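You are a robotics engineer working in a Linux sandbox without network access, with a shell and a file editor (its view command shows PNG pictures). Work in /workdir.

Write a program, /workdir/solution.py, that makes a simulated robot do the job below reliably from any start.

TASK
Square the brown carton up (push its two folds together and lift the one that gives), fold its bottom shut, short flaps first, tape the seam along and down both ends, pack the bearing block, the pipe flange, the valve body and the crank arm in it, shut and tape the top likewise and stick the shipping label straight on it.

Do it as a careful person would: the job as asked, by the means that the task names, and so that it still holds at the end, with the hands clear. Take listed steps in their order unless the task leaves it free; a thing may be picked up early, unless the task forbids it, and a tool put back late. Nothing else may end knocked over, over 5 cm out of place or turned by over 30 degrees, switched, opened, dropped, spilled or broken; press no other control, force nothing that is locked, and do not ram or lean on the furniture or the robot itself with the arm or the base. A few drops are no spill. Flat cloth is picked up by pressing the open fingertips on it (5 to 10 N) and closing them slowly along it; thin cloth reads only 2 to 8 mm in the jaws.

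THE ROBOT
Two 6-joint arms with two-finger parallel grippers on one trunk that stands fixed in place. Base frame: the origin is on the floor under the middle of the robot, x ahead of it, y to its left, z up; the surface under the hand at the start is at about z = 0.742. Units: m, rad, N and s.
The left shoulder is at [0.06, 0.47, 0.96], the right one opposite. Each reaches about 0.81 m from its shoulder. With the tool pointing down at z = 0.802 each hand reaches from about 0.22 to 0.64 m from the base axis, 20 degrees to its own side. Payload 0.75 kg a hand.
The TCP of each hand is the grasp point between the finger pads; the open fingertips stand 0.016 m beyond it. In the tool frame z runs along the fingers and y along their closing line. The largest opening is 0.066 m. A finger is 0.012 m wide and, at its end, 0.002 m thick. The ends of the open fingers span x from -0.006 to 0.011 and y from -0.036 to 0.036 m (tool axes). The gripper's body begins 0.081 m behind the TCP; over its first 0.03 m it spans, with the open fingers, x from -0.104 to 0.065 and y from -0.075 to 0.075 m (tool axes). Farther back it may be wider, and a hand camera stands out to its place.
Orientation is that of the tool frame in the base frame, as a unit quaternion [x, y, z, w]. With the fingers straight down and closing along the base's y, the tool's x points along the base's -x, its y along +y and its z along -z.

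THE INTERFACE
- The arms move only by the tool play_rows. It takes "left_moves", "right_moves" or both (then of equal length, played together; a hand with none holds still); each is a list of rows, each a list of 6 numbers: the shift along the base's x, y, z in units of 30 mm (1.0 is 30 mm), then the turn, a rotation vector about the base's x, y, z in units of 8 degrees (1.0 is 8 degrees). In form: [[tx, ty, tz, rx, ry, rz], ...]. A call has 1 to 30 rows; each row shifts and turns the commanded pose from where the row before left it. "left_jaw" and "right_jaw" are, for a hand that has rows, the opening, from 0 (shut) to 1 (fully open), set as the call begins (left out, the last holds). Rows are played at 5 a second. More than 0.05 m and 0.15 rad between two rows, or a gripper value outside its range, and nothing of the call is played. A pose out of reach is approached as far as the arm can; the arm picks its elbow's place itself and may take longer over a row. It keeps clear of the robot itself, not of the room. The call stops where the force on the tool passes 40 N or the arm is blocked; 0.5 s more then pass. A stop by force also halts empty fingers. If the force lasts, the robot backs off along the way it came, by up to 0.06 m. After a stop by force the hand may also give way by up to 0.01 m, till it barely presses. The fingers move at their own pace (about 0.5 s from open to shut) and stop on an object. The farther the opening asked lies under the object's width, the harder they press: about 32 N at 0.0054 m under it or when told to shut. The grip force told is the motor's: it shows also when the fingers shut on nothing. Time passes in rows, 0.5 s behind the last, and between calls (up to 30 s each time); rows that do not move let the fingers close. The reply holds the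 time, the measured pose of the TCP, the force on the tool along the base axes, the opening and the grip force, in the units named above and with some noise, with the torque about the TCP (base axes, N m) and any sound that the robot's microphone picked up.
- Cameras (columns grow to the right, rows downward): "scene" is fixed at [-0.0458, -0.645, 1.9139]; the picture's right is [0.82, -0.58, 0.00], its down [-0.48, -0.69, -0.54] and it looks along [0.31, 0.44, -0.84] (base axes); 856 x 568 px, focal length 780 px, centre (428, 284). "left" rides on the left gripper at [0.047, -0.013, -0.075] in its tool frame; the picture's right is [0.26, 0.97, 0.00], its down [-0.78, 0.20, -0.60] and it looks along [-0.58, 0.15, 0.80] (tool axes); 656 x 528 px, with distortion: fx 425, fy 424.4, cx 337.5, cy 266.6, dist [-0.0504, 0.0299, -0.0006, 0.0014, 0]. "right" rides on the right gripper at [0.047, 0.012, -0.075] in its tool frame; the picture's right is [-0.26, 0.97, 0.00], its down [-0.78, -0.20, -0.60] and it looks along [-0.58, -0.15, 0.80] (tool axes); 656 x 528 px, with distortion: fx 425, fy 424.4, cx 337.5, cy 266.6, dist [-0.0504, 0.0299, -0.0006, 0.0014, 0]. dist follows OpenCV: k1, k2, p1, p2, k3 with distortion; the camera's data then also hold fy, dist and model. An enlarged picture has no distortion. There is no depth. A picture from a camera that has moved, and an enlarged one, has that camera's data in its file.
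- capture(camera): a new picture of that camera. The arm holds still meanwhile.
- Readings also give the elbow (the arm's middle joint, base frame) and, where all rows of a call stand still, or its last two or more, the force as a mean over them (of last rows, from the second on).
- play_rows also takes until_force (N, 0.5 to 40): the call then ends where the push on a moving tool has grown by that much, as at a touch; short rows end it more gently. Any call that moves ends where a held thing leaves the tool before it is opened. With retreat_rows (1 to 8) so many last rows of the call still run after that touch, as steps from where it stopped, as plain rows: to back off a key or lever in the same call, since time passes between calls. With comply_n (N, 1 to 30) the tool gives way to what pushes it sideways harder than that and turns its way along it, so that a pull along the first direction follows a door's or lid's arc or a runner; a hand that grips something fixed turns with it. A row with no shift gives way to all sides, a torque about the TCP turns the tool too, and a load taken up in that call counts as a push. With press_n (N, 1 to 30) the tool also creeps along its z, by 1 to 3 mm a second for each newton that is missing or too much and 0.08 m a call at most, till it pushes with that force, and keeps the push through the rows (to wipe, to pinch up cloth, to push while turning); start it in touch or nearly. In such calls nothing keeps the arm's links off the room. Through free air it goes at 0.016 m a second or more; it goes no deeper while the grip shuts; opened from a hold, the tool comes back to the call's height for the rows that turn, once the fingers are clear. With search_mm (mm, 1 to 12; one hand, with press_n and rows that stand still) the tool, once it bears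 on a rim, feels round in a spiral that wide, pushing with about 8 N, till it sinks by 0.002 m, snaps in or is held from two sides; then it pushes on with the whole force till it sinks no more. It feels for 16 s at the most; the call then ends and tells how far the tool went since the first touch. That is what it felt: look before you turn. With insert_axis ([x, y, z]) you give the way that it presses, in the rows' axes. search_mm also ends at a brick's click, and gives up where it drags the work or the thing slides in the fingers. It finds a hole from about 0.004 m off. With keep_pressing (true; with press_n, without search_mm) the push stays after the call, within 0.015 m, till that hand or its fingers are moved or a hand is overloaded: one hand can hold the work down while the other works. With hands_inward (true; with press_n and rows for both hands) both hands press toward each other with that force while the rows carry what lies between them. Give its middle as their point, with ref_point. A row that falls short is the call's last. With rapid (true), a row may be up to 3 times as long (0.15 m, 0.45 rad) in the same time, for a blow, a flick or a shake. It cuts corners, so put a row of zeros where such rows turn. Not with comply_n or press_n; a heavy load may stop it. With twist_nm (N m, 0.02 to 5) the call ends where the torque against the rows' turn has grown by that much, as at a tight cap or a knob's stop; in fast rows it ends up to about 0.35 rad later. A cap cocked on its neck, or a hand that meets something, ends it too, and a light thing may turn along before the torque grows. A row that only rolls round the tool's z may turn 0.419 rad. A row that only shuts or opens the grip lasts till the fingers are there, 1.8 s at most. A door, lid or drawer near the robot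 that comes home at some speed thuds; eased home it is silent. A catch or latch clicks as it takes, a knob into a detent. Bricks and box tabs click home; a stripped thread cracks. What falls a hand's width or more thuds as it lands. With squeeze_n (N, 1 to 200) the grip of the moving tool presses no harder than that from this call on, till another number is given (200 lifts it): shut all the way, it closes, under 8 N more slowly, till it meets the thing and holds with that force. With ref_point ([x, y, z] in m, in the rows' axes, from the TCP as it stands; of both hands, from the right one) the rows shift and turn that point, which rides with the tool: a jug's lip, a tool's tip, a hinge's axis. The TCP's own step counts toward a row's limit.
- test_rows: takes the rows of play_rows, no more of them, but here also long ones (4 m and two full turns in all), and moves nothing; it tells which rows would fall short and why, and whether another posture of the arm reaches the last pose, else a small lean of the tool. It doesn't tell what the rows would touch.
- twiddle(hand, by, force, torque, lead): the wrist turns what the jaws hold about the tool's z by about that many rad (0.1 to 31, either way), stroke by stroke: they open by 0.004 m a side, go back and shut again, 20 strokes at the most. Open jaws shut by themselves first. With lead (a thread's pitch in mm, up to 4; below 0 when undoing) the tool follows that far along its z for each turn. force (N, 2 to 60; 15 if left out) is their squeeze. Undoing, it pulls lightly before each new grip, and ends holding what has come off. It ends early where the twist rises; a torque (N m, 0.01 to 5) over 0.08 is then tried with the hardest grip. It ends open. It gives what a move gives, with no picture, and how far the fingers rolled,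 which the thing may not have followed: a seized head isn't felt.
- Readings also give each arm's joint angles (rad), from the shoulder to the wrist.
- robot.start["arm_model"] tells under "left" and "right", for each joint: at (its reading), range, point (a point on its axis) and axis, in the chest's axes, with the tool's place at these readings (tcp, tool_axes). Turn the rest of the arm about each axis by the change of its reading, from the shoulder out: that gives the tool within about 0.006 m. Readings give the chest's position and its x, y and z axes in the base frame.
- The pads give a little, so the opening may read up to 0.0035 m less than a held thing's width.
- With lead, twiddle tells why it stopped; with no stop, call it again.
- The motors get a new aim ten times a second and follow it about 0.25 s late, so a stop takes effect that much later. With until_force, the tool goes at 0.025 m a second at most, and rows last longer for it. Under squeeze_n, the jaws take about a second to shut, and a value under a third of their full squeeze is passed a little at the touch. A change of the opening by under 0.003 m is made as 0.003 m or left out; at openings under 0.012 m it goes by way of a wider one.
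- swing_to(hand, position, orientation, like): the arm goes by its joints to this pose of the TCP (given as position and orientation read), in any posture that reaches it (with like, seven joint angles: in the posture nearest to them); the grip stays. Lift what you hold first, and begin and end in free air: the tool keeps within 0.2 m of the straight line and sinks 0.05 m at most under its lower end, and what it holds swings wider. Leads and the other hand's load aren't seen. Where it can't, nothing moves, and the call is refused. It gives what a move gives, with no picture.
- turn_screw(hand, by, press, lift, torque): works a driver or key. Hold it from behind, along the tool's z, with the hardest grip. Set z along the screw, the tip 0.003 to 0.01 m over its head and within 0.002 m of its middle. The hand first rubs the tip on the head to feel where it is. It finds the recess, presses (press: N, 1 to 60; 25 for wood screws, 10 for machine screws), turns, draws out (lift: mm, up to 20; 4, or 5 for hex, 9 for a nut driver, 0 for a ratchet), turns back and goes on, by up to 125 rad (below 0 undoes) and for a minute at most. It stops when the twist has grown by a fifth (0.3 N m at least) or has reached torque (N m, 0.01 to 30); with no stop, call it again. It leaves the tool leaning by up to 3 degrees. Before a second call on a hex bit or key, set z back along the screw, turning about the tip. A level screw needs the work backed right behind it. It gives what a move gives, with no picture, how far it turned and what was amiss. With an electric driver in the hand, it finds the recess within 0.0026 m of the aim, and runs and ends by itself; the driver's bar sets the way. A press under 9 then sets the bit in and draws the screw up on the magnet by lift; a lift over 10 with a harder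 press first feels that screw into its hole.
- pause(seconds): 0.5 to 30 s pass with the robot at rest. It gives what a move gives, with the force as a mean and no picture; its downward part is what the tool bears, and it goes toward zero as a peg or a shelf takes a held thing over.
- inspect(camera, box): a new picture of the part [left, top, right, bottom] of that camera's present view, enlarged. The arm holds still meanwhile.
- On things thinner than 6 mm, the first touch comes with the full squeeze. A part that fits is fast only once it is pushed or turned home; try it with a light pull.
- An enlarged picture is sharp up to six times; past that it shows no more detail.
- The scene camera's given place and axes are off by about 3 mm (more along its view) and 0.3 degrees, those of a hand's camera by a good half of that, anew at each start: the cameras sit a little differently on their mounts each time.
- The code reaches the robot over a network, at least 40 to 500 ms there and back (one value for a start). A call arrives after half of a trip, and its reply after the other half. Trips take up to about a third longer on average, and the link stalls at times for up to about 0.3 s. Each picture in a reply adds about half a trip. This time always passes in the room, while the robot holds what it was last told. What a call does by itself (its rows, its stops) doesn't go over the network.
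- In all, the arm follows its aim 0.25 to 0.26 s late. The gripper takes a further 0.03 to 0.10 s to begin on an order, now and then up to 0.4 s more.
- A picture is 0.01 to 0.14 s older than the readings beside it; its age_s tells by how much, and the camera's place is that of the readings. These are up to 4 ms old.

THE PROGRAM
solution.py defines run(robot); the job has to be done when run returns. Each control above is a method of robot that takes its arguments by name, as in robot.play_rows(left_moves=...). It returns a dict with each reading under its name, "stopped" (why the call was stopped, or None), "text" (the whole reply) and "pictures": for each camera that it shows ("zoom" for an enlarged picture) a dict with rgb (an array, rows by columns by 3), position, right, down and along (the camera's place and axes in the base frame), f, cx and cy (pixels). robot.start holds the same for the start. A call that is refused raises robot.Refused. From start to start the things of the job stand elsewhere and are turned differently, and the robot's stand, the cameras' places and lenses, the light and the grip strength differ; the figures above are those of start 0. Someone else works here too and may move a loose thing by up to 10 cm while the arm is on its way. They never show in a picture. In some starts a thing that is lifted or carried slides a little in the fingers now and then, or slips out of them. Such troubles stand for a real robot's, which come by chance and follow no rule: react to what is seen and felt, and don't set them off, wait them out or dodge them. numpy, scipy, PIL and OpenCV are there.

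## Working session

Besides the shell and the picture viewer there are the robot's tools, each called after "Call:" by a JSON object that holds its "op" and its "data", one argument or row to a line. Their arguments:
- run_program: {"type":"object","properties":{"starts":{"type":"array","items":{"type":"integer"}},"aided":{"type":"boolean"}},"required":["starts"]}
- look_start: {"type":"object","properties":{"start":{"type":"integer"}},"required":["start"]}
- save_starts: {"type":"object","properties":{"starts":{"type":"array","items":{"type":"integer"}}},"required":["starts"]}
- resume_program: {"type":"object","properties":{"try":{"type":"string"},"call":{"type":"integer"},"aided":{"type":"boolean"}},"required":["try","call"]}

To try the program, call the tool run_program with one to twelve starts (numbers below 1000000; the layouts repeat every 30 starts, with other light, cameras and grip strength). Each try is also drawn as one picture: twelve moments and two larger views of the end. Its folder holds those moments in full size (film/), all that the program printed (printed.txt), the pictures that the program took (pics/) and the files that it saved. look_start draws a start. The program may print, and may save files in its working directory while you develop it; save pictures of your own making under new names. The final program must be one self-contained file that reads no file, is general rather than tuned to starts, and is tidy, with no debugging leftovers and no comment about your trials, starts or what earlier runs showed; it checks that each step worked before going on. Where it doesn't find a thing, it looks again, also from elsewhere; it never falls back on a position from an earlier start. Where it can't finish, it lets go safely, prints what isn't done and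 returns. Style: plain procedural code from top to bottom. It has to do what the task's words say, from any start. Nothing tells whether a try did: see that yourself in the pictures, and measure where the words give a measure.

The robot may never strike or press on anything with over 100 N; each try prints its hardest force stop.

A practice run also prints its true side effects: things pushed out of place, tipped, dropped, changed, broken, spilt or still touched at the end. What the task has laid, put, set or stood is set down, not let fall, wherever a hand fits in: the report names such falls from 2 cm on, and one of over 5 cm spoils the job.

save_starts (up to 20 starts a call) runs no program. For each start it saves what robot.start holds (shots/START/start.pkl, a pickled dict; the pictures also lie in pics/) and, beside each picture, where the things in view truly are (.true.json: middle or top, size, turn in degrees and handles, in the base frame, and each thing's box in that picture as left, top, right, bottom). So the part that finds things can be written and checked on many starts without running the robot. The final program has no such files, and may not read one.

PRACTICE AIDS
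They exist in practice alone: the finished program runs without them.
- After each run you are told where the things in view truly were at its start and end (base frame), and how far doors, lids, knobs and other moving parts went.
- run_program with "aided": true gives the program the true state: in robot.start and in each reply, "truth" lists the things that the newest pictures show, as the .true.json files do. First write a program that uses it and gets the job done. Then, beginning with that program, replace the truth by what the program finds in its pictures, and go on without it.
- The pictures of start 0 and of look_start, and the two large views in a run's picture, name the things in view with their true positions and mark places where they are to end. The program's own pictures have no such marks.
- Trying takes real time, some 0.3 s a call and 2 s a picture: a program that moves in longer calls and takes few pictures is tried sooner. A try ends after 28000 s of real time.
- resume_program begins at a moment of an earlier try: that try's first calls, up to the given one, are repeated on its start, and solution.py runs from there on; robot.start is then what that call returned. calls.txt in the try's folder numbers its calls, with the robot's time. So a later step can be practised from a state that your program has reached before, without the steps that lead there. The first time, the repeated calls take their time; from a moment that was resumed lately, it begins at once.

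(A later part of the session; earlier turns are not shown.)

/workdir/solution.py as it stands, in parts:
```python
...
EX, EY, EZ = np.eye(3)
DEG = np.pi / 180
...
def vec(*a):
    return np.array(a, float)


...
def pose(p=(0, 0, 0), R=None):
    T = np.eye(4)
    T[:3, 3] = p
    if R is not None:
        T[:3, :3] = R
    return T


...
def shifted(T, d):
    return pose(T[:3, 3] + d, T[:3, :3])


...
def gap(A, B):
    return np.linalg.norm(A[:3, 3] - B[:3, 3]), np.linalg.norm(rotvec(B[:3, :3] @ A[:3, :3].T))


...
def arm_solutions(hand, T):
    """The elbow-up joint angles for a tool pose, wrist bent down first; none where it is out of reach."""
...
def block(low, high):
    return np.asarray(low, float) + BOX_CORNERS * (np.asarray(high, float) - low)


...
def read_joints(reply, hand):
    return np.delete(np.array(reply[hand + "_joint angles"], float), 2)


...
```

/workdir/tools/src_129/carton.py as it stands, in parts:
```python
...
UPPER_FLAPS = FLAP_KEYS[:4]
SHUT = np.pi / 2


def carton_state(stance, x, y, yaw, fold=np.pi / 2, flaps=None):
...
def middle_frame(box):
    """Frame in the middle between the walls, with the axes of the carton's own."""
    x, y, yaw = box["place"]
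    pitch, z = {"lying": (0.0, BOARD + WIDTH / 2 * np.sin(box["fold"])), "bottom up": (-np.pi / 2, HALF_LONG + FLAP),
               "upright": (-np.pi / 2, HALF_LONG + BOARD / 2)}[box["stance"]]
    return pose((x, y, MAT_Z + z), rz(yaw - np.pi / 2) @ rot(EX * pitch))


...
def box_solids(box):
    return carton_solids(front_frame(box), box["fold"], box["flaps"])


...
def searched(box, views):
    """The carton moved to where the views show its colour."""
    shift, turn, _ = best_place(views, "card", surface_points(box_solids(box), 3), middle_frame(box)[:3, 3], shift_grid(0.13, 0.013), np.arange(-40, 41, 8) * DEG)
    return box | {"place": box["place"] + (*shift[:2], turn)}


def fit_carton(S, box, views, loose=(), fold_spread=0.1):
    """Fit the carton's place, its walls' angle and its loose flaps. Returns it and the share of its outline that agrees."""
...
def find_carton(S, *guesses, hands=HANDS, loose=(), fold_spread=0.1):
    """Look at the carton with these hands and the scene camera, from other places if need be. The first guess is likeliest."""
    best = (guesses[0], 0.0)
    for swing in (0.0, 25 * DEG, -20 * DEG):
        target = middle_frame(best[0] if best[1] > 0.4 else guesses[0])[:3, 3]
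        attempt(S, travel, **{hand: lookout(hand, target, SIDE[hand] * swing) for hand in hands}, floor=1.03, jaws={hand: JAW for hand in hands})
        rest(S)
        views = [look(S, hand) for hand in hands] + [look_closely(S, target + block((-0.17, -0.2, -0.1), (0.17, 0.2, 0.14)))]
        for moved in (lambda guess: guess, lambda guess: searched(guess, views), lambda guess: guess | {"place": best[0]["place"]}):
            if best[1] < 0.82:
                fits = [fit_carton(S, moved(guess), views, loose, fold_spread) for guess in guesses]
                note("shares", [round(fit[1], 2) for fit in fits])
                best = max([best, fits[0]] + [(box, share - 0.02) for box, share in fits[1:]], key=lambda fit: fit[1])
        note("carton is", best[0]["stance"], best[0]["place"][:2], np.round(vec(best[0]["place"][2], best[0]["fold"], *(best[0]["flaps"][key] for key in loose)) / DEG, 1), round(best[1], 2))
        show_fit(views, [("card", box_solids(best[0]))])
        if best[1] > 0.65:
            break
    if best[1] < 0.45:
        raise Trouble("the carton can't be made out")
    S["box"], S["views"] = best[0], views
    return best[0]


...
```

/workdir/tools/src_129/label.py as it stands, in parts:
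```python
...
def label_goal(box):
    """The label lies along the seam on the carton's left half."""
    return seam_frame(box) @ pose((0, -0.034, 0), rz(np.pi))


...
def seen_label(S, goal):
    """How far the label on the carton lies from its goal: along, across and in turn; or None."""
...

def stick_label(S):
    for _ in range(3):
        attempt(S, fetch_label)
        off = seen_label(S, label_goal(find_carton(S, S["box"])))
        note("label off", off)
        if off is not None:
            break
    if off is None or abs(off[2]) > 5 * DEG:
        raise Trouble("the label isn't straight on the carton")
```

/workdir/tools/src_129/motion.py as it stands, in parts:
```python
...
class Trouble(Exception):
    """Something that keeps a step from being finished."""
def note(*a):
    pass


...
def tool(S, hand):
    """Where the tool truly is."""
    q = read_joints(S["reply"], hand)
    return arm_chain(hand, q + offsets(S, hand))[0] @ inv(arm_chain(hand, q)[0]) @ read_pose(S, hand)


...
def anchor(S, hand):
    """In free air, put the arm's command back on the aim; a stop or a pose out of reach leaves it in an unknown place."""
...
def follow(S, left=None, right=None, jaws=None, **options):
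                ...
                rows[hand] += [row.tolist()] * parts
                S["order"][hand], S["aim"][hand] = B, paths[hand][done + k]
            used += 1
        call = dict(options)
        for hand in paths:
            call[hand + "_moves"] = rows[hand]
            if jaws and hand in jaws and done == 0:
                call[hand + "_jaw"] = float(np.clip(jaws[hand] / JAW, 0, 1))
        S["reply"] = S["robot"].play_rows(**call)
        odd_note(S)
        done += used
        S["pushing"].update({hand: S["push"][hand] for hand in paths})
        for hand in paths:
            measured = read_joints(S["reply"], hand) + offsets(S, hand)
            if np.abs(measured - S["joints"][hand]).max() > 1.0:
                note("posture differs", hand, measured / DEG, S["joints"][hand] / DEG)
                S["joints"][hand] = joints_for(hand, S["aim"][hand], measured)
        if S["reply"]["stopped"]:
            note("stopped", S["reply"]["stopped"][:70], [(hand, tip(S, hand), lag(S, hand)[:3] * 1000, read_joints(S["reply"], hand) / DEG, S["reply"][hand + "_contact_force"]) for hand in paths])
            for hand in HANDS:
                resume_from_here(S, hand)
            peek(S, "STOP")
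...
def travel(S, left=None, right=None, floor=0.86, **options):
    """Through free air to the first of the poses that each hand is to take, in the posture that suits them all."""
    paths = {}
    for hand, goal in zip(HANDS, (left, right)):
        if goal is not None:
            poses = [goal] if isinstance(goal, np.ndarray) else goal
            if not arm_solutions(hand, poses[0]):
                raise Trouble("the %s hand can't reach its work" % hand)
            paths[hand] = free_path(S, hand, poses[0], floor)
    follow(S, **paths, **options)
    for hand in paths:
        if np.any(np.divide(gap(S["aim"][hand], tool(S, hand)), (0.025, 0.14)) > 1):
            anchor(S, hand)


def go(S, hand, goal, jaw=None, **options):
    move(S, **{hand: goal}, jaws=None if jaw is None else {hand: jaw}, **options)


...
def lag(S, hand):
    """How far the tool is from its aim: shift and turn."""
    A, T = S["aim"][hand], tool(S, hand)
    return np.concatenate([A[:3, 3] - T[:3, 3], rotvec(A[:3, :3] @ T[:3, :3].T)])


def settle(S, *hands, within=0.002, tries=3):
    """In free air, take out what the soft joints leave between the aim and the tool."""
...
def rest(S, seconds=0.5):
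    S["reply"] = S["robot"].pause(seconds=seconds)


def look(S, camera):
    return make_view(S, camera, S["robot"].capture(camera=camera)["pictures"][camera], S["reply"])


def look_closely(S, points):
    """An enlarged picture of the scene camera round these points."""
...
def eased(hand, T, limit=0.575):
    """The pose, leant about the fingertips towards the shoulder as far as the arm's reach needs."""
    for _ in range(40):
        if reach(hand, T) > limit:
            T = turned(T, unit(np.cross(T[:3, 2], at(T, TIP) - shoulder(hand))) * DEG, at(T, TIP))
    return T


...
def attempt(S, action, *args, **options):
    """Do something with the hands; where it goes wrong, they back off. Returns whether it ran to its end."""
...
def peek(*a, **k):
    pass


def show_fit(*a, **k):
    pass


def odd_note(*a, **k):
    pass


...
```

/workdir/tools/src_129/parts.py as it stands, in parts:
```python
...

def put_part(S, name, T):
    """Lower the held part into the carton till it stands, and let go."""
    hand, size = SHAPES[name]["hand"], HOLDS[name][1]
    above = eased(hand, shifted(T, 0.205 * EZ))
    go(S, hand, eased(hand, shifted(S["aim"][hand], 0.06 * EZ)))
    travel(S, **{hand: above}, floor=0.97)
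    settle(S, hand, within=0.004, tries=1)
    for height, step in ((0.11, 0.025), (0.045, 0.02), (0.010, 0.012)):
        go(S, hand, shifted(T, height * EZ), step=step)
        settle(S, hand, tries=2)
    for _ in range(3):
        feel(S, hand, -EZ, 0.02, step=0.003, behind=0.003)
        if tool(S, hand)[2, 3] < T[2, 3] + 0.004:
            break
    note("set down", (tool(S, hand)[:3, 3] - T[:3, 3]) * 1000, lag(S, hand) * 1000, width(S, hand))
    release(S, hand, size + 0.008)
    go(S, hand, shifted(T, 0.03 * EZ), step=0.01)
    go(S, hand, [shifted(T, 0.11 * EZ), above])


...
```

View /tmp/m.png

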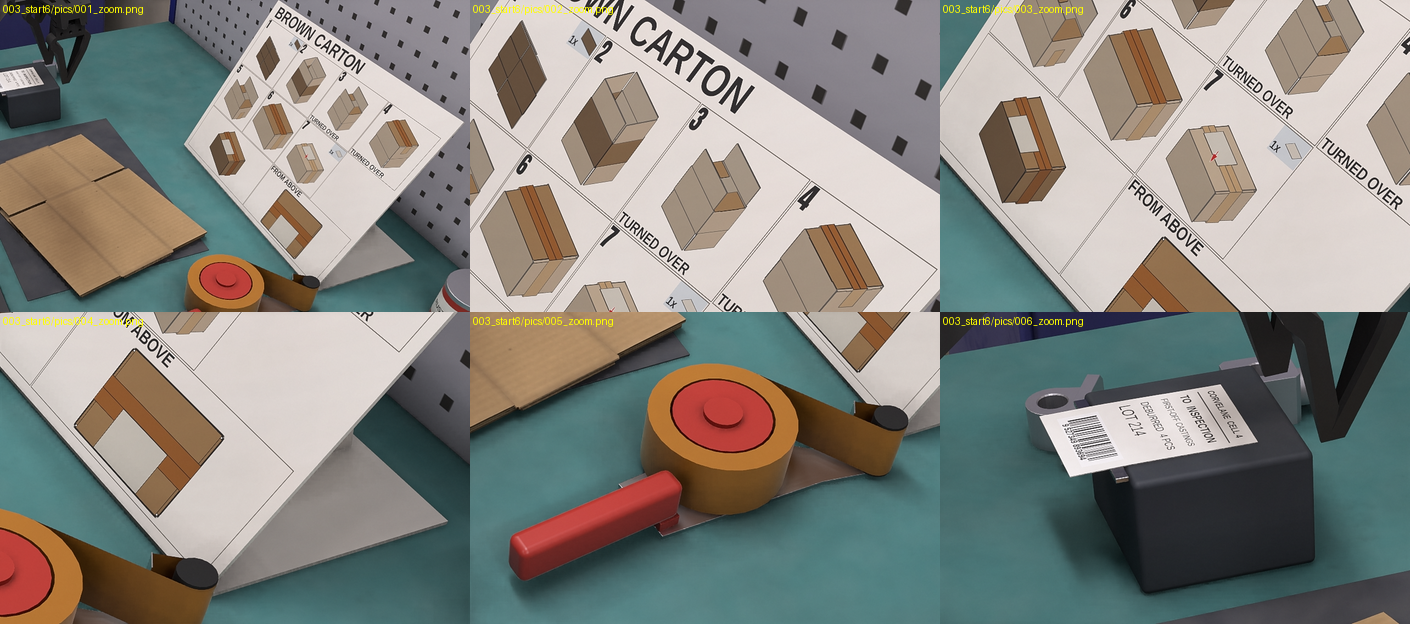

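```bash
cd /workdir; cat tools/go.sh; cat src/dev.py
```

```text
#!/bin/bash
# usage: [P=1] go.sh [run tag] [last] : write the dev driver
cd /workdir
if [ -n "$2" ]; then A="first='$2',run='$1',"; grep "== saved $2 " runs/$1/log.txt; fi
[ -n "$3" ] && A="${A}last='$3',"
[ -n "$P" ] && A="${A}pics=True,"
cat > solution.py <<EOT
import sys; sys.path[:0]=['/workdir/src','/workdir/tools']
from main import *
from dev import *
hook(); watch_travel()
def run(robot):
    drive(robot,STEPS,$A)
EOT
python3 -c "import solution"
import pickle,sys,os,json
import motion
from motion import *
LOG=[None]
def fmt(x):
    if isinstance(x,np.ndarray): return np.round(x,4).tolist() if x.dtype.kind=='f' else x.tolist()
    if isinstance(x,(float,np.floating)): return round(float(x),4)
    if isinstance(x,(tuple,list)): return [fmt(y) for y in x]
    if isinstance(x,dict): return {k:fmt(y) for k,y in x.items()}
    return x
def L(*a):
    if LOG[0] is None: LOG[0]=open('log.txt','w')
    print(*[fmt(x) for x in a],file=LOG[0],flush=True)
def hook():
    for m in list(sys.modules.values()):
        if getattr(m,'__file__','') and str(m.__file__).startswith('/workdir/src') and hasattr(m,'note'): m.note=L; m.peek=peek_; m.show_fit=show_fit_; m.bear_note=bear_note_; m.odd_note=odd_note_; m.tape_pictures=tape_pictures_; m.true_side=true_side_
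def save(S,tag):
    n=S['robot']._n-1+S.get('call0',0)
    d={k:v for k,v in S.items() if k not in('robot','views')}
    d['call0']=n
    d['scene']={k:v for k,v in d['scene'].items() if k in('rgb','T','f','c','camera','read')}
    pickle.dump(d,open(f'state_{tag}.pkl','wb')); L('== saved',tag,'call',n,'t',S['reply']['t'])
def load(robot,run,tag):
    S=pickle.load(open(f'/workdir/runs/{run}/state_{tag}.pkl','rb')); S['robot']=robot
    if 'joints' not in S:
        S['joints']={h:read_joints(S['reply'],h)+offsets(S,h) for h in HANDS};S['heading']={h:np.zeros(6) for h in HANDS}
    for k in('push','pushing'): S.setdefault(k,{h:np.zeros(3) for h in HANDS})
    if int(run[:3])<68:
        for h in HANDS: S['bias'][h][3:]=S['bias'][h][3:]@S['aim'][h][:3,:3]
    S.setdefault('point',{h:TIP for h in HANDS});S.setdefault('load',{h:(TIP,0.0) for h in HANDS})
    if int(run[:3])<73:
        for h in HANDS:
            S['bias'][h]=np.zeros(6);O=orders_for(S,h,[S['aim'][h]])[0][0];A=S['order'][h]
            S['bias'][h]=np.concatenate([A[:3,3]-O[:3,3],rotvec(O[:3,:3].T@A[:3,:3])])
    S.setdefault('cast',{c:np.zeros(2) for c in (*HANDS,'scene')});S.setdefault('scene known',True);S.setdefault('grip',None);S.setdefault('taken',{});S.setdefault("gun's place",S['things'].get('tape gun'))
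    return S
def truth(r):
    return {t['name'].replace('brown carton ',''):t for t in r.get('truth',[])}
def show(S,tag='',hands=HANDS):
    r=S['reply']
    for h in hands: L(tag,h,'t',r['t'],'tip',tip(S,h),'lag',(lag(S,h)[:3]*1000).round(1),(lag(S,h)[3:]/DEG).round(1),'F',r[h+'_contact_force'],'w',width(S,h))
def angles(S,tag='',r=None):
    t=truth(r or S['reply'])
    c=t.get('brown carton',{})
    if c: CARTON[0]=c
    up=c and c['centre'][2]<.83 and abs(c['tilt']-90)<30
    L(tag,c.get('centre'),c.get('yaw'),c.get('tilt'),' '.join(sorted(''.join(w[0] if w!='back' else 'k' for w in k.split())+'=%.0f'%v['now'] for k,v in t.items() if 'now' in v and abs(v['now'])>2.5 and k not in('back wall','right wall') and not (up and 'bottom' in k and abs(v['now']-90)<4))))
def snap(S,tag,c=(0.42,0,0.8),r=0.22,cams=()):
    uv=project(S['scene'],np.array(c)+block((-r*0.7,-r,-0.06),(r*0.7,r,r*0.5)))
    h,w=S['scene']['rgb'].shape[:2]
    k=min(1,max(np.ptp(uv[:,0])/w,np.ptp(uv[:,1])/h,1/6));size=k*vec(w,h)
    co=np.clip((uv.min(0)+uv.max(0)-size)/2,0,vec(w,h)-size)
    rr=S['robot'].inspect(camera='scene',box=[int(v) for v in (*co,*(co+size))])
    S['snapn']=S.get('snapn',0)+1
    cv2.imwrite(f"s_{S['snapn']:03d}_{tag}.png",rr['pictures']['zoom']['rgb'][...,::-1])
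    for cam in cams:
        cv2.imwrite(f"s_{S['snapn']:03d}_{tag}_{cam}.png",S['robot'].capture(camera=cam)['pictures'][cam]['rgb'][...,::-1])
    if 'truth' in rr: angles(S,tag,rr)
    return rr
def fold(S,tag='',cams=()):
    t=truth(snap(S,tag,cams=cams))
    return t['left wall']['now'] if 'left wall' in t else t['right wall']['now'] if 'right wall' in t else 180-t['back wall']['now']
def draw(v,groups):
    im=v['rgb'].copy()
    im[v['hidden']>0]=im[v['hidden']>0]//2+np.array([0,0,60],'u1')
    for name,sol in groups:
        s=(line_samples if sol.shape[1]==2 else outline_samples)(v,v['T'],sol,3)
        if len(s):
            for p in project(v,edge_points(sol.reshape(-1,3),s)): cv2.circle(im,(int(round(p[0])),int(round(p[1]))),1,(255,0,255),-1)
    return im
NF=[0]
def show_fit_(views,groups):
    NF[0]+=1
    cv2.imwrite(f'f_{NF[0]:03d}.png',np.hstack([cv2.resize(draw(v,groups),(int(v['rgb'].shape[1]*400/v['rgb'].shape[0]),400),interpolation=cv2.INTER_AREA) for v in views])[...,::-1])
def true_things(start):
    d=pickle.load(open('/workdir/tools/layouts.pkl','rb'))[start%30]
    return {n:t for n,t in d.items() if 'carton' not in n}
def true_obstacles(start):
    out=[]
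    for n,t in true_things(start).items():
        s=np.array(t['size'])/2;lo,hi=t['foot_top_z']
        if abs(t['tilt']-90)<30: s=s[[0,2,1]]
        out.append(at(pose((*t['centre'][:2],0),rz(t['yaw']*DEG)),block((-s[0],-s[1],lo),(s[0],s[1],hi))))
    return np.array(out)
def keep_view(v,tag):
    pickle.dump({k:v[k] for k in v if k in('rgb','T','f','c','camera','read','hidden','joints','jitter')},open(f'view_{tag}.pkl','wb'))
    cv2.imwrite(f's_v_{tag}.png',v['rgb'][...,::-1])
def load_view(path):
    v=pickle.load(open(path,'rb'))
    soft=cv2.GaussianBlur(v['rgb'].astype(np.float32),(0,0),0.7);log=np.log(soft+6)
    v.update(soft=soft,red=log[...,0]-log[...,1],blue=log[...,2]-log[...,1],light=log[...,1]);return v
def fake_things(S,start):
    from things import SHAPES,remember,thing_frame
    T=true_things(start);S['things']={};S['solids']={};S.setdefault('packed',[])
    for n in SHAPES:
        t=T.get(n) or T.get({'label':'shipping label','tape gun':'red tape gun'}.get(n))
        if t is None: t={'centre':{'tape gun':(.55,-.37),'valve body':(.3,.5),'label':(.58,.3)}[n],'yaw':-90 if n=='label' else 0}
        remember(S,n,thing_frame(*t['centre'][:2],(t['yaw']+90*(n=='label'))*DEG))
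TAGS='seen square up short1 tape1 over open packed short2 tape2 label'.split()
PICS=[False]
def peek_(S,tag,**k):
    if PICS[0] or tag in('STOP','FAILED'): snap(S,tag,**k)
    else: angles(S,tag)
def drive(robot,steps,first=None,last=None,run=None,pics=False,tags=None):
    import traceback,time,motion,main
    names=tags or TAGS; PICS[0]=pics
    S=load(robot,run,first) if first else motion.begin(robot)
    for n,(_,f) in list(zip(names,steps))[names.index(first)+1 if first else 0:names.index(last)+1 if last else None]:
        t0=time.process_time()
        try: f(S)
        except Exception as e:
            L('!! FAILED',n,repr(e),traceback.format_exc()[-600:] if not isinstance(e,Trouble) else '')
            print('FAILED',n,repr(e)); snap(S,'FAILED'); return S
        if n=='seen' and os.path.exists('/workdir/tools/CARD'): snap(S,'card',c=(0.78,0.0,0.85),r=0.2)
        save(S,n); L('cpu',round(time.process_time()-t0,1))
    if not last: main.clear_hands(S); snap(S,'end')
    return S
def bear_note_(S,k):
    r=lambda v:' '.join('%.1f'%x for x in v)
    angles(S,'bear %d L %s | %s R %s | %s'%(k,r(S['push']['left']),r(lag(S,'left')[:3]*1000),r(S['push']['right']),r(lag(S,'right')[:3]*1000)))
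def tape_strip(box,views,tag):
    from seam import seam_points
    P=seam_points(box,np.arange(-.215,.215,.0005),np.arange(-.06,.06,.0005))
    cv2.imwrite(f't_{tag}.png',np.vstack([sample(v['rgb'],project(v,P)).transpose(1,0,2) for v in views])[...,::-1])

def tape_pictures_(S,box):
    from seam import end_view
    box=box|{'flaps':box['flaps']|{k:np.pi/2 for k in (('front',-1),('back',-1),('left',-1),('right',-1))}}
    vs=[end_view(S,box,e) for e in (-1,1)]; tag=box['stance'][:2]
    for v,e in zip(vs,'ab'): keep_view(v,tag+e)
    pickle.dump(box,open(f'box_{tag}.pkl','wb')); tape_strip(box,vs,tag)

CARTON=[None]
def true_side_(S):
    t=truth(S['reply']); g=t.get('red tape gun'); c=t.get('brown carton') or CARTON[0]
    if not g or not c: return '?'
    a=c['yaw']*DEG; yh=vec(-np.sin(a),np.cos(a),0); up=1 if abs(wrap(a-150*DEG))<1.5 else -1
    G=tool(S,'right')@inv(S['grip']); dy=wrap((g['yaw']-c['yaw']+180)*DEG+np.pi*(up<0)); flat=abs(G[2,0])<.8
    return '[z %.0f y %.0f %s]'%((g['foot_top_z'][0]+.012-c['centre'][2]-.0518)*1000,((np.array(g['centre'])-c['centre'])@yh*up-.0768*up-(.15*np.sin(dy) if flat else .1415*np.sin((g['tilt']-90)*DEG)))*1000,'yaw %.0f'%(dy/DEG) if flat else 't%s'%g['tilt'])

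def odd_note_(S):
    for l in S['reply']['text'].split('\n'):
        if l.strip() and not l.startswith(('t:','left_','right_','chest','truth','heard: rip','heard: snap','left joints allow','right joints allow')): L('odd',l[:200])

def watch_travel():
    import main,inspect
    plain=motion.free_path
    GS=main.SHAPES['tape gun']['solids']+main.GUN_NOSE[2]*EZ
    def watched(S,hand,T,floor):
        P=plain(S,hand,T,floor)
        try:
            if 'box' in S and S['solids'] and len(P)>4:
                who=[f.function for f in inspect.stack(0)[2:5] if f.function not in('attempt','<lambda>')][0]
                gun=hand=='right' and S['grip'] is not None
                held=[n for n in main.PARTS if hand in S['taken'] and np.linalg.norm(S['things'][n][:2,3]-S['taken'][hand][0][:2,3])<.045]
                skip=held+['tape gun']*(S['grip'] is not None)+S['packed']
                for what,solids in(('carton',main.box_solids(S['box'])),('things',main.obstacles(S,*skip))):
                    cs=[]
                    for X in [S['aim'][hand]]+P:
                        ours=at(X,hand_solids(width(S,hand)))
                        if gun: ours=np.concatenate([ours,at(X@inv(S['grip']),GS)])
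                        for n in held: ours=np.concatenate([ours,at(X@inv(S['taken'][hand][0]),S['solids'][n])])
                        cs.append(clearance(ours,solids) if ours[...,2].min()<solids[...,2].max()+.03 else .05)
                    k=int(np.argmin(cs))
                    if cs[k]<.02 and cs[k]<min(cs[0],cs[-1])-.003: L('NEAR',who,hand,what,round(cs[k]*1000),'at',k,'of',len(P),'ends',round(cs[0]*1000),round(cs[-1]*1000))
        except Exception as e: L('watch failed',repr(e))
        return P
    motion.free_path=watched
```

```bash
cd /workdir && sed -n '532,625p' runs/129_start7022/calls.txt | awk '{printf "%s:%s:%s  ", $1,$2,$4}' ; echo; grep -l "has been moved" runs/*/printed.txt runs/*/log.txt 2>/dev/null | tr '\n' ' '; echo; grep -h "^.*anchor" runs/1[12]*/log.txt | awk '{print}' | wc -l
```

```text
532:823.1:play_rows  533:824.2:pause  534:824.2:capture  535:825.3:play_rows  536:826.6:play_rows  537:827.3:play_rows  538:829.1:play_rows  539:830.3:play_rows  540:831.0:play_rows  541:836.8:play_rows  542:837.9:swing_to  543:838.8:play_rows  544:840.2:play_rows  545:840.9:play_rows  546:841.7:play_rows  547:843.1:play_rows  548:843.8:play_rows  549:845.0:play_rows  550:845.8:play_rows  551:846.5:play_rows  552:847.4:play_rows  553:848.1:play_rows  554:848.9:play_rows  555:849.6:play_rows  556:850.4:play_rows  557:851.3:play_rows  558:852.0:play_rows  559:853.2:play_rows  560:854.8:play_rows  561:856.5:play_rows  562:861.3:play_rows  563:862.4:pause  564:862.5:capture  565:862.6:capture  566:862.7:inspect  567:865.2:play_rows  568:866.2:pause  569:866.3:capture  570:866.5:capture  571:866.6:inspect  572:869.6:play_rows  573:870.7:pause  574:870.7:capture  575:876.2:play_rows  576:877.3:pause  577:877.4:capture  578:882.4:play_rows  579:883.5:pause  580:883.5:capture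  581:884.8:play_rows  582:889.4:play_rows  583:890.5:pause  584:890.5:capture  585:893.9:play_rows  586:894.9:pause  587:895.0:capture  588:897.6:play_rows  589:898.7:pause  590:898.8:capture  591:901.8:play_rows  592:902.9:pause  593:903.0:capture  594:906.1:play_rows  595:907.1:pause  596:907.2:capture  597:910.9:play_rows  598:912.0:pause  599:912.0:capture  600:915.9:play_rows  601:916.9:pause  602:917.0:capture  603:923.0:play_rows  604:924.0:pause  605:924.1:capture  606:927.0:play_rows  607:928.0:pause  608:928.1:capture  609:934.8:play_rows  610:936.2:play_rows  611:937.6:play_rows  612:938.9:play_rows  613:940.3:play_rows  614:941.7:play_rows  615:943.0:play_rows  616:944.0:play_rows  617:946.6:play_rows  618:951.0:play_rows  619:952.0:pause  620:952.1:capture  621:957.1:play_rows  622:958.3:play_rows  623:959.1:play_rows  624:960.1:pause  625:960.2:capture  
runs/105_start89/printed.txt runs/105_start89/log.txt 
225
```

```bash
cd /workdir && python3 - <<'E'
import re
p='src/motion.py'; s=open(p).read()
old='''        S["reply"] = S["robot"].play_rows(**call)
        odd_note(S)
'''
new='''        try:
            S["reply"] = S["robot"].play_rows(**call)
        except S["robot"].Refused as refusal:
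            S["reply"] = S["robot"].pause(seconds=0.5) | {"stopped": "stopped, since %s" % refusal}
        odd_note(S)
'''
assert old in s; s=s.replace(old,new); open(p,'w').write(s)

p='src/label.py'; s=open(p).read()
old=s[s.index('def stick_label(S):'):]
new='''def stick_label(S):
    for _ in range(3):
        pressed = attempt(S, fetch_label)
        goal = label_goal(find_carton(S, S["box"]))
        off = seen_label(S, goal)
        note("label off", off)
        if off is not None:
            break
    if off is None or abs(off[2]) > 5 * DEG:
        raise Trouble("the label isn't straight on the carton")
    if not pressed and not any(attempt(S, press_label, goal @ pose((*off[:2], 0))) for _ in range(2)):
        raise Trouble("the label isn't pressed down")
'''
s=s.replace(old,new); open(p,'w').write(s)

p='src/parts.py'; s=open(p).read()
old='''def put_part(S, name, T):
'''
new='''def carton_moved(S, hand):
    """Whether the carton has left its place, as the hand over it and the scene camera show it."""
    box = S["box"]
    rest(S)
    views = [look(S, hand), look_closely(S, middle_frame(box)[:3, 3] + CARTON_SPACE)]
    seen, share = fit_carton(S, box, views, UPPER_FLAPS)
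    note("still there", (seen["place"] - box["place"]) * (1000, 1000, 1 / DEG), share)
    if True:
        other, more = fit_carton(S, searched(box, views), views, UPPER_FLAPS)
        note("or there", (other["place"] - box["place"]) * (1000, 1000, 1 / DEG), more)
        seen = other if more > share + 0.1 else seen
    show_fit(views, [("card", box_solids(seen))])
    peek(S, "over")
    return np.any(np.abs(seen["place"] - box["place"]) > (0.015, 0.015, 8 * DEG))


def put_part(S, name, T):
'''
s=s.replace(old,new)
old='''    go(S, hand, eased(hand, shifted(S["aim"][hand], 0.06 * EZ)))
    travel(S, **{hand: above}, floor=0.97)
    settle(S, hand, within=0.004, tries=1)
'''
new='''    go(S, hand, eased(hand, shifted(S["aim"][hand], 0.06 * EZ)))
    note("carry", S["joints"][hand] / DEG, [q / DEG for q in arm_solutions(hand, above)], [q / DEG for q in arm_solutions(hand, T)])
    peek(S, "before")
    travel(S, **{hand: above}, floor=0.97)
    note("carried", read_joints(S["reply"], hand) / DEG, S["joints"][hand] / DEG)
    settle(S, hand, within=0.004, tries=1)
    if carton_moved(S, hand):
        raise Trouble("the carton has been moved")
'''
assert old in s; s=s.replace(old,new); open(p,'w').write(s)

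p='src/carton.py'; s=open(p).read()
s=s.replace('''SHUT = np.pi / 2
''','''SHUT = np.pi / 2
CARTON_SPACE = block((-0.17, -0.2, -0.1), (0.17, 0.2, 0.14))
''')
old='look_closely(S, target + block((-0.17, -0.2, -0.1), (0.17, 0.2, 0.14)))'
assert old in s; s=s.replace(old,'look_closely(S, target + CARTON_SPACE)'); open(p,'w').write(s)

p='src/motion.py'; s=open(p).read()
old='''        if np.any(np.divide(gap(S["aim"][hand], tool(S, hand)), (0.025, 0.14)) > 1):
            anchor(S, hand)
'''
new='''        if np.any(np.divide(gap(S["aim"][hand], tool(S, hand)), (0.025, 0.14)) > 1):
            note("trails", hand, lag(S, hand) * vec(1000, 1000, 1000, 57, 57, 57), read_joints(S["reply"], hand) / DEG, S["joints"][hand] / DEG)
            peek(S, "trails")
            anchor(S, hand)
'''
assert old in s; s=s.replace(old,new); open(p,'w').write(s)
E
python3 tools/mont.py /tmp/m.png 5 0.33 $(for n in 568 615 690 757 815 837 847 867 888 898 931 947 965 982 999; do echo runs/129_start7022/pics/${n}_zoom.png; done); tools/go.sh "" "" packed; cat solution.py
```

```text
import sys; sys.path[:0]=['/workdir/src','/workdir/tools']
from main import *
from dev import *
hook(); watch_travel()
def run(robot):
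    drive(robot,STEPS,last='packed',)
```

View /tmp/m.png

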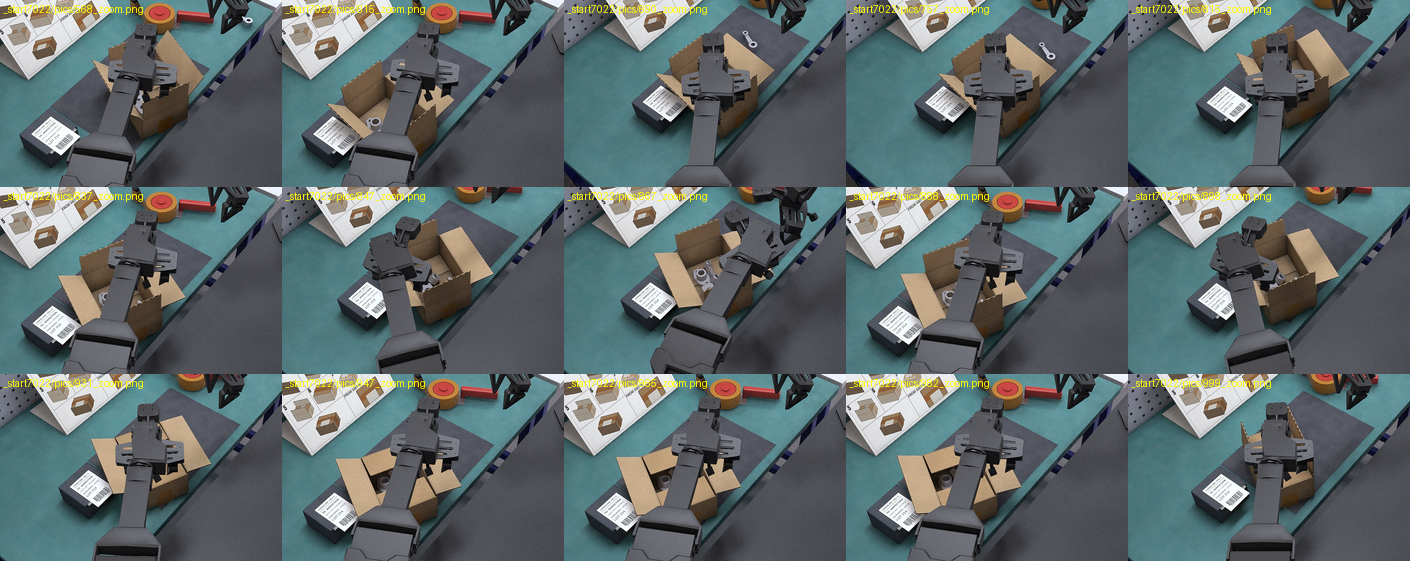

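Call:
{"op": "run_program", "data": {
  "starts": [7022,7043,7044,6002],
  "aided": true
}}

```text
start 7022: the program ran to its end; ended at 884 s after 588 calls; force stops 0; side effects: none; picture: runs/130_start7022/film.png
truly, at the start (base frame, m): brown carton middle [0.43, 0.025, 0.744], turned -90.0 degrees; bearing block middle [0.435, 0.369, 0.754], turned -28.0 degrees; brown carton inside top [0.385, 0.025, 0.82], turned -90.0 degrees; pipe flange middle [0.273, -0.281, 0.757], turned -61.0 degrees; valve body middle [0.286, 0.367, 0.757], turned -24.0 degrees; crank arm middle [0.311, -0.532, 0.752], turned -16.0 degrees; shipping label middle [0.45, 0.26, 0.815], turned -90.0 degrees; brown carton back bottom flap middle [0.341, -0.125, 0.753], turned to 0.0 degrees (shut 90.0, open 0.0); brown carton back wall middle [0.43, -0.125, 0.753], turned to 178.0 degrees (shut 90.0, open 0.0); brown carton front bottom flap middle [0.341, 0.025, 0.744], turned to 0.0 degrees (shut 90.0, open 0.0); brown carton left bottom flap middle [0.345, 0.06, 0.75], turned to 0.0 degrees (shut 90.0, open 0.0); brown carton left wall middle [0.43, 0.06, 0.75], turned to 2.0 degrees (shut 90.0, open 0.0); brown carton back top flap middle [0.519, -0.125, 0.753], turned to 0.0 degrees (shut 90.0, open 0.0); brown carton front top flap middle [0.519, 0.025, 0.744], turned to 0.0 degrees (shut 90.0, open 0.0); brown carton left top flap middle [0.515, 0.06, 0.75], turned to 0.0 degrees (shut 90.0, open 0.0); label feeder middle [0.476, 0.26, 0.777], turned -90.0 degrees
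truly, at the end (base frame, m): brown carton middle [0.382, 0.045, 0.794], turned -26.0 degrees; bearing block middle [0.297, -0.029, 0.763], turned 154.0 degrees; brown carton inside top [0.348, -0.024, 0.75], turned -26.0 degrees; pipe flange middle [0.402, -0.023, 0.765], turned 154.0 degrees; valve body middle [0.328, 0.023, 0.766], turned -25.0 degrees; crank arm middle [0.386, -0.078, 0.761], turned -26.0 degrees; shipping label middle [0.45, 0.26, 0.815], turned -90.0 degrees; brown carton back top flap middle [0.31, -0.118, 0.875], turned to -39.3 degrees (shut 90.0, open 0.0); brown carton right top flap middle [0.452, -0.074, 0.879], turned to -0.0 degrees (shut 90.0, open 0.0); brown carton left top flap middle [0.251, 0.023, 0.879], turned to 0.0 degrees (shut 90.0, open 0.0); brown carton front top flap middle [0.393, 0.068, 0.874], turned to -41.5 degrees (shut 90.0, open 0.0); brown carton back wall middle [0.321, -0.096, 0.794], turned to 92.6 degrees (shut 90.0, open 0.0); brown carton right wall middle [0.452, -0.074, 0.794], turned to 87.4 degrees (shut 90.0, open 0.0); brown carton left wall middle [0.251, 0.023, 0.794], turned to 87.4 degrees (shut 90.0, open 0.0); brown carton back bottom flap middle [0.337, -0.062, 0.744], turned to 90.0 degrees (shut 90.0, open 0.0); brown carton right bottom flap middle [0.417, -0.059, 0.747], turned to 89.8 degrees (shut 90.0, open 0.0)
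truly, parts that move: brown carton back bottom flap turns from 90 (shut) to 0 (open) degrees: 0 at the start, -0.1 to 90.3 on the way, 90 at the end; brown carton back wall turns from 90 (shut) to 0 (open) degrees: 178 at the start, 45 to 178 on the way, 92.6 at the end; brown carton front bottom flap turns from 90 (shut) to 0 (open) degrees: 0 at the start, 0 to 90.3 on the way, 90.1 at the end; brown carton left bottom flap turns from 90 (shut) to 0 (open) degrees: 0 at the start, 0 to 140.1 on the way, 89.7 at the end; brown carton left wall turns from 90 (shut) to 0 (open) degrees: 2 at the start, 2 to 135 on the way, 87.4 at the end; brown carton back top flap turns from 90 (shut) to 0 (open) degrees: 0 at the start, -78.2 to 3.3 on the way, -39.3 at the end; brown carton front top flap turns from 90 (shut) to 0 (open) degrees: 0 at the start, -81.9 to 2.2 on the way, -41.5 at the end; brown carton left top flap turns from 90 (shut) to 0 (open) degrees: 0 at the start, 0 to 0 on the way, 0 at the end

start 7043: the program ran to its end; ended at 959 s after 549 calls; force stops 0; side effects: none; picture: runs/130_start7043/film.png
truly, at the start (base frame, m): brown carton middle [0.392, 0.085, 0.744], turned -90.0 degrees; bearing block middle [0.326, 0.352, 0.754], turned -139.0 degrees; brown carton inside top [0.348, 0.085, 0.82], turned -90.0 degrees; pipe flange middle [0.32, -0.349, 0.756], turned 12.0 degrees; valve body middle [0.495, 0.447, 0.757], turned -19.0 degrees; crank arm middle [0.325, -0.44, 0.752], turned -29.0 degrees; shipping label middle [0.443, 0.329, 0.815], turned -101.0 degrees; label feeder middle [0.468, 0.324, 0.777], turned -101.0 degrees; brown carton back bottom flap middle [0.305, -0.066, 0.753], turned to 0.0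 degrees (shut 90.0, open 0.0); brown carton back wall middle [0.394, -0.065, 0.753], turned to 178.0 degrees (shut 90.0, open 0.0); brown carton left top flap middle [0.477, 0.121, 0.75], turned to 0.0 degrees (shut 90.0, open 0.0); brown carton left wall middle [0.392, 0.12, 0.75], turned to 2.0 degrees (shut 90.0, open 0.0); brown carton back top flap middle [0.482, -0.064, 0.753], turned to 0.0 degrees (shut 90.0, open 0.0); brown carton front top flap middle [0.481, 0.086, 0.744], turned to 0.0 degrees (shut 90.0, open 0.0); brown carton front bottom flap middle [0.304, 0.084, 0.744], turned to 0.0 degrees (shut 90.0, open 0.0); brown carton left bottom flap middle [0.307, 0.119, 0.75], turned to 0.0 degrees (shut 90.0, open 0.0)
truly, at the end (base frame, m): brown carton middle [0.384, 0.05, 0.794], turned -26.0 degrees; bearing block middle [0.298, -0.026, 0.763], turned -25.0 degrees; brown carton inside top [0.35, -0.019, 0.75], turned -26.0 degrees; pipe flange middle [0.407, -0.017, 0.765], turned 156.0 degrees; valve body middle [0.328, 0.024, 0.766], turned -25.0 degrees; crank arm middle [0.384, -0.069, 0.761], turned -27.0 degrees; shipping label middle [0.443, 0.329, 0.815], turned -101.0 degrees; brown carton back top flap middle [0.311, -0.114, 0.873], turned to -42.7 degrees (shut 90.0, open 0.0); brown carton right top flap middle [0.454, -0.07, 0.879], turned to -0.0 degrees (shut 90.0, open 0.0); brown carton left top flap middle [0.253, 0.028, 0.879], turned to 0.0 degrees (shut 90.0, open 0.0); brown carton front top flap middle [0.396, 0.073, 0.873], turned to -43.6 degrees (shut 90.0, open 0.0); brown carton back wall middle [0.322, -0.091, 0.794], turned to 92.6 degrees (shut 90.0, open 0.0); brown carton right wall middle [0.454, -0.07, 0.794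], turned to 87.4 degrees (shut 90.0, open 0.0); brown carton left wall middle [0.253, 0.028, 0.794], turned to 87.4 degrees (shut 90.0, open 0.0); brown carton back bottom flap middle [0.339, -0.057, 0.744], turned to 90.0 degrees (shut 90.0, open 0.0); brown carton right bottom flap middle [0.419, -0.055, 0.747], turned to 89.8 degrees (shut 90.0, open 0.0)
truly, parts that move: brown carton back bottom flap turns from 90 (shut) to 0 (open) degrees: 0 at the start, 0 to 90.3 on the way, 90 at the end; brown carton back wall turns from 90 (shut) to 0 (open) degrees: 178 at the start, 45 to 178 on the way, 92.6 at the end; brown carton left top flap turns from 90 (shut) to 0 (open) degrees: 0 at the start, 0 to 0 on the way, 0 at the end; brown carton left wall turns from 90 (shut) to 0 (open) degrees: 2 at the start, 2 to 135 on the way, 87.4 at the end; brown carton back top flap turns from 90 (shut) to 0 (open) degrees: 0 at the start, -82.6 to 3 on the way, -42.7 at the end; brown carton front top flap turns from 90 (shut) to 0 (open) degrees: 0 at the start, -84.8 to 2.1 on the way, -43.6 at the end; brown carton front bottom flap turns from 90 (shut) to 0 (open) degrees: 0 at the start, -8.2 to 90.3 on the way, 90.1 at the end; brown carton left bottom flap turns from 90 (shut) to 0 (open) degrees: 0 at the start, 0 to 148.3 on the way, 89.7 at the end

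start 7044: the program ran to its end; ended at 1043 s after 575 calls; force stops 0; side effects: none; picture: runs/130_start7044/film.png
truly, at the start (base frame, m): brown carton middle [0.43, 0.014, 0.744], turned -71.0 degrees; bearing block middle [0.391, 0.261, 0.754], turned 82.0 degrees; brown carton inside top [0.387, 0.0, 0.82], turned -71.0 degrees; pipe flange middle [0.344, -0.342, 0.756], turned -103.0 degrees; valve body middle [0.382, 0.388, 0.757], turned 70.0 degrees; crank arm middle [0.331, -0.504, 0.752], turned 26.0 degrees; shipping label middle [0.506, 0.284, 0.815], turned -91.0 degrees; brown carton back bottom flap middle [0.394, -0.156, 0.753], turned to 0.0 degrees (shut 90.0, open 0.0); brown carton front bottom flap middle [0.346, -0.014, 0.744], turned to 0.0 degrees (shut 90.0, open 0.0); brown carton left bottom flap middle [0.338, 0.02, 0.75], turned to 0.0 degrees (shut 90.0, open 0.0); brown carton back wall middle [0.478, -0.128, 0.753], turned to 178.0 degrees (shut 90.0, open 0.0); brown carton left wall middle [0.418, 0.048, 0.75], turned to 2.0 degrees (shut 90.0, open 0.0); brown carton back top flap middle [0.562, -0.099, 0.753], turned to 0.0 degrees (shut 90.0, open 0.0); brown carton left top flap middle [0.499, 0.075, 0.75], turned to 0.0 degrees (shut 90.0, open 0.0); brown carton front top flap middle [0.514, 0.043, 0.744], turned to 0.0 degrees (shut 90.0, open 0.0); label feeder middle [0.532, 0.283, 0.777], turned -91.0 degrees
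truly, at the end (base frame, m): brown carton middle [0.441, 0.045, 0.794], turned -28.0 degrees; bearing block middle [0.355, -0.033, 0.763], turned 151.0 degrees; brown carton inside top [0.405, -0.023, 0.75], turned -28.0 degrees; pipe flange middle [0.464, -0.025, 0.765], turned -25.0 degrees; valve body middle [0.387, 0.021, 0.766], turned -27.0 degrees; crank arm middle [0.439, -0.072, 0.761], turned -26.0 degrees; shipping label middle [0.506, 0.284, 0.815], turned -91.0 degrees; brown carton back top flap middle [0.363, -0.117, 0.874], turned to -41.2 degrees (shut 90.0, open 0.0); brown carton right top flap middle [0.507, -0.077, 0.879], turned to -0.0 degrees (shut 90.0, open 0.0); brown carton left top flap middle [0.309, 0.027, 0.879], turned to 0.0 degrees (shut 90.0, open 0.0); brown carton front top flap middle [0.453, 0.068, 0.873], turned to -43.4 degrees (shut 90.0, open 0.0); brown carton back wall middle [0.375, -0.094, 0.794], turned to 92.6 degrees (shut 90.0, open 0.0); brown carton right wall middle [0.507, -0.077, 0.794], turned to 87.4 degrees (shut 90.0, open 0.0); brown carton left wall middle [0.309, 0.027, 0.794], turned to 87.4 degrees (shut 90.0, open 0.0); brown carton back bottom flap middle [0.393, -0.061, 0.744], turned to 90.0 degrees (shut 90.0, open 0.0); brown carton right bottom flap middle [0.472, -0.06, 0.747], turned to 89.7 degrees (shut 90.0, open 0.0)
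truly, parts that move: brown carton back bottom flap turns from 90 (shut) to 0 (open) degrees: 0 at the start, 0 to 90.4 on the way, 90 at the end; brown carton front bottom flap turns from 90 (shut) to 0 (open) degrees: 0 at the start, 0 to 90.3 on the way, 90 at the end; brown carton left bottom flap turns from 90 (shut) to 0 (open) degrees: 0 at the start, 0 to 144.4 on the way, 89.7 at the end; brown carton back wall turns from 90 (shut) to 0 (open) degrees: 178 at the start, 45 to 178 on the way, 92.6 at the end; brown carton left wall turns from 90 (shut) to 0 (open) degrees: 2 at the start, 2 to 135 on the way, 87.4 at the end; brown carton back top flap turns from 90 (shut) to 0 (open) degrees: 0 at the start, -79.7 to 5.2 on the way, -41.2 at the end; brown carton left top flap turns from 90 (shut) to 0 (open) degrees: 0 at the start, 0 to 0 on the way, 0 at the end; brown carton front top flap turns from 90 (shut) to 0 (open) degrees: 0 at the start, -83.7 to 2.3 on the way, -43.4 at the end
the arms were stopped in row 4 (right hand): the held thing left the tool; the commanded pose is now the measured one

start 6002: the program ran to its end; ended at 1064 s after 633 calls; force stops 0; side effects: none; picture: runs/130_start6002/film.png
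truly, at the start (base frame, m): brown carton middle [0.43, 0.025, 0.744], turned -90.0 degrees; bearing block middle [0.435, 0.369, 0.754], turned -28.0 degrees; brown carton inside top [0.385, 0.025, 0.82], turned -90.0 degrees; pipe flange middle [0.273, -0.281, 0.757], turned -61.0 degrees; valve body middle [0.286, 0.367, 0.757], turned -24.0 degrees; crank arm middle [0.311, -0.532, 0.752], turned -16.0 degrees; shipping label middle [0.45, 0.26, 0.815], turned -90.0 degrees; label feeder middle [0.476, 0.26, 0.777], turned -90.0 degrees; brown carton left wall middle [0.43, 0.06, 0.75], turned to 2.0 degrees (shut 90.0, open 0.0); brown carton left bottom flap middle [0.345, 0.06, 0.75], turned to 0.0 degrees (shut 90.0, open 0.0); brown carton left top flap middle [0.515, 0.06, 0.75], turned to 0.0 degrees (shut 90.0, open 0.0); brown carton front bottom flap middle [0.341, 0.025, 0.744], turned to 0.0 degrees (shut 90.0, open 0.0); brown carton back bottom flap middle [0.341, -0.125, 0.753], turned to 0.0 degrees (shut 90.0, open 0.0); brown carton front top flap middle [0.519, 0.025, 0.744], turned to 0.0 degrees (shut 90.0, open 0.0); brown carton back wall middle [0.43, -0.125, 0.753], turned to 178.0 degrees (shut 90.0, open 0.0); brown carton back top flap middle [0.519, -0.125, 0.753], turned to 0.0 degrees (shut 90.0, open 0.0)
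truly, at the end (base frame, m): brown carton middle [0.383, 0.047, 0.794], turned -26.0 degrees; bearing block middle [0.298, -0.029, 0.763], turned 154.0 degrees; brown carton inside top [0.35, -0.022, 0.75], turned -26.0 degrees; pipe flange middle [0.405, -0.023, 0.765], turned 156.0 degrees; valve body middle [0.325, 0.025, 0.766], turned -24.0 degrees; crank arm middle [0.384, -0.071, 0.761], turned -27.0 degrees; shipping label middle [0.45, 0.26, 0.815], turned -90.0 degrees; brown carton back top flap middle [0.311, -0.116, 0.874], turned to -40.7 degrees (shut 90.0, open 0.0); brown carton right top flap middle [0.453, -0.072, 0.879], turned to -0.0 degrees (shut 90.0, open 0.0); brown carton left top flap middle [0.252, 0.025, 0.879], turned to 0.0 degrees (shut 90.0, open 0.0); brown carton front top flap middle [0.394, 0.07, 0.873], turned to -42.2 degrees (shut 90.0, open 0.0); brown carton back wall middle [0.322, -0.094, 0.794], turned to 92.6 degrees (shut 90.0, open 0.0); brown carton right wall middle [0.453, -0.072, 0.794], turned to 87.4 degrees (shut 90.0, open 0.0); brown carton left wall middle [0.252, 0.025, 0.794], turned to 87.4 degrees (shut 90.0, open 0.0); brown carton back bottom flap middle [0.339, -0.059, 0.744], turned to 90.0 degrees (shut 90.0, open 0.0); brown carton right bottom flap middle [0.418, -0.057, 0.747], turned to 89.8 degrees (shut 90.0, open 0.0)
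truly, parts that move: brown carton left wall turns from 90 (shut) to 0 (open) degrees: 2 at the start, 2 to 135 on the way, 87.4 at the end; brown carton left bottom flap turns from 90 (shut) to 0 (open) degrees: 0 at the start, 0 to 143.9 on the way, 89.8 at the end; brown carton left top flap turns from 90 (shut) to 0 (open) degrees: 0 at the start, 0 to 0 on the way, 0 at the end; brown carton front bottom flap turns from 90 (shut) to 0 (open) degrees: 0 at the start, 0 to 90.3 on the way, 90.1 at the end; brown carton back bottom flap turns from 90 (shut) to 0 (open) degrees: 0 at the start, 0 to 90.3 on the way, 90 at the end; brown carton front top flap turns from 90 (shut) to 0 (open) degrees: 0 at the start, -82.2 to 1.4 on the way, -42.2 at the end; brown carton back wall turns from 90 (shut) to 0 (open) degrees: 178 at the start, 45 to 178 on the way, 92.6 at the end; brown carton back top flap turns from 90 (shut) to 0 (open) degrees: 0 at the start, -79.8 to 3.4 on the way, -40.7 at the end
the arms were stopped in row 1 (right hand): the held thing left the tool; the commanded pose is now the measured one
```

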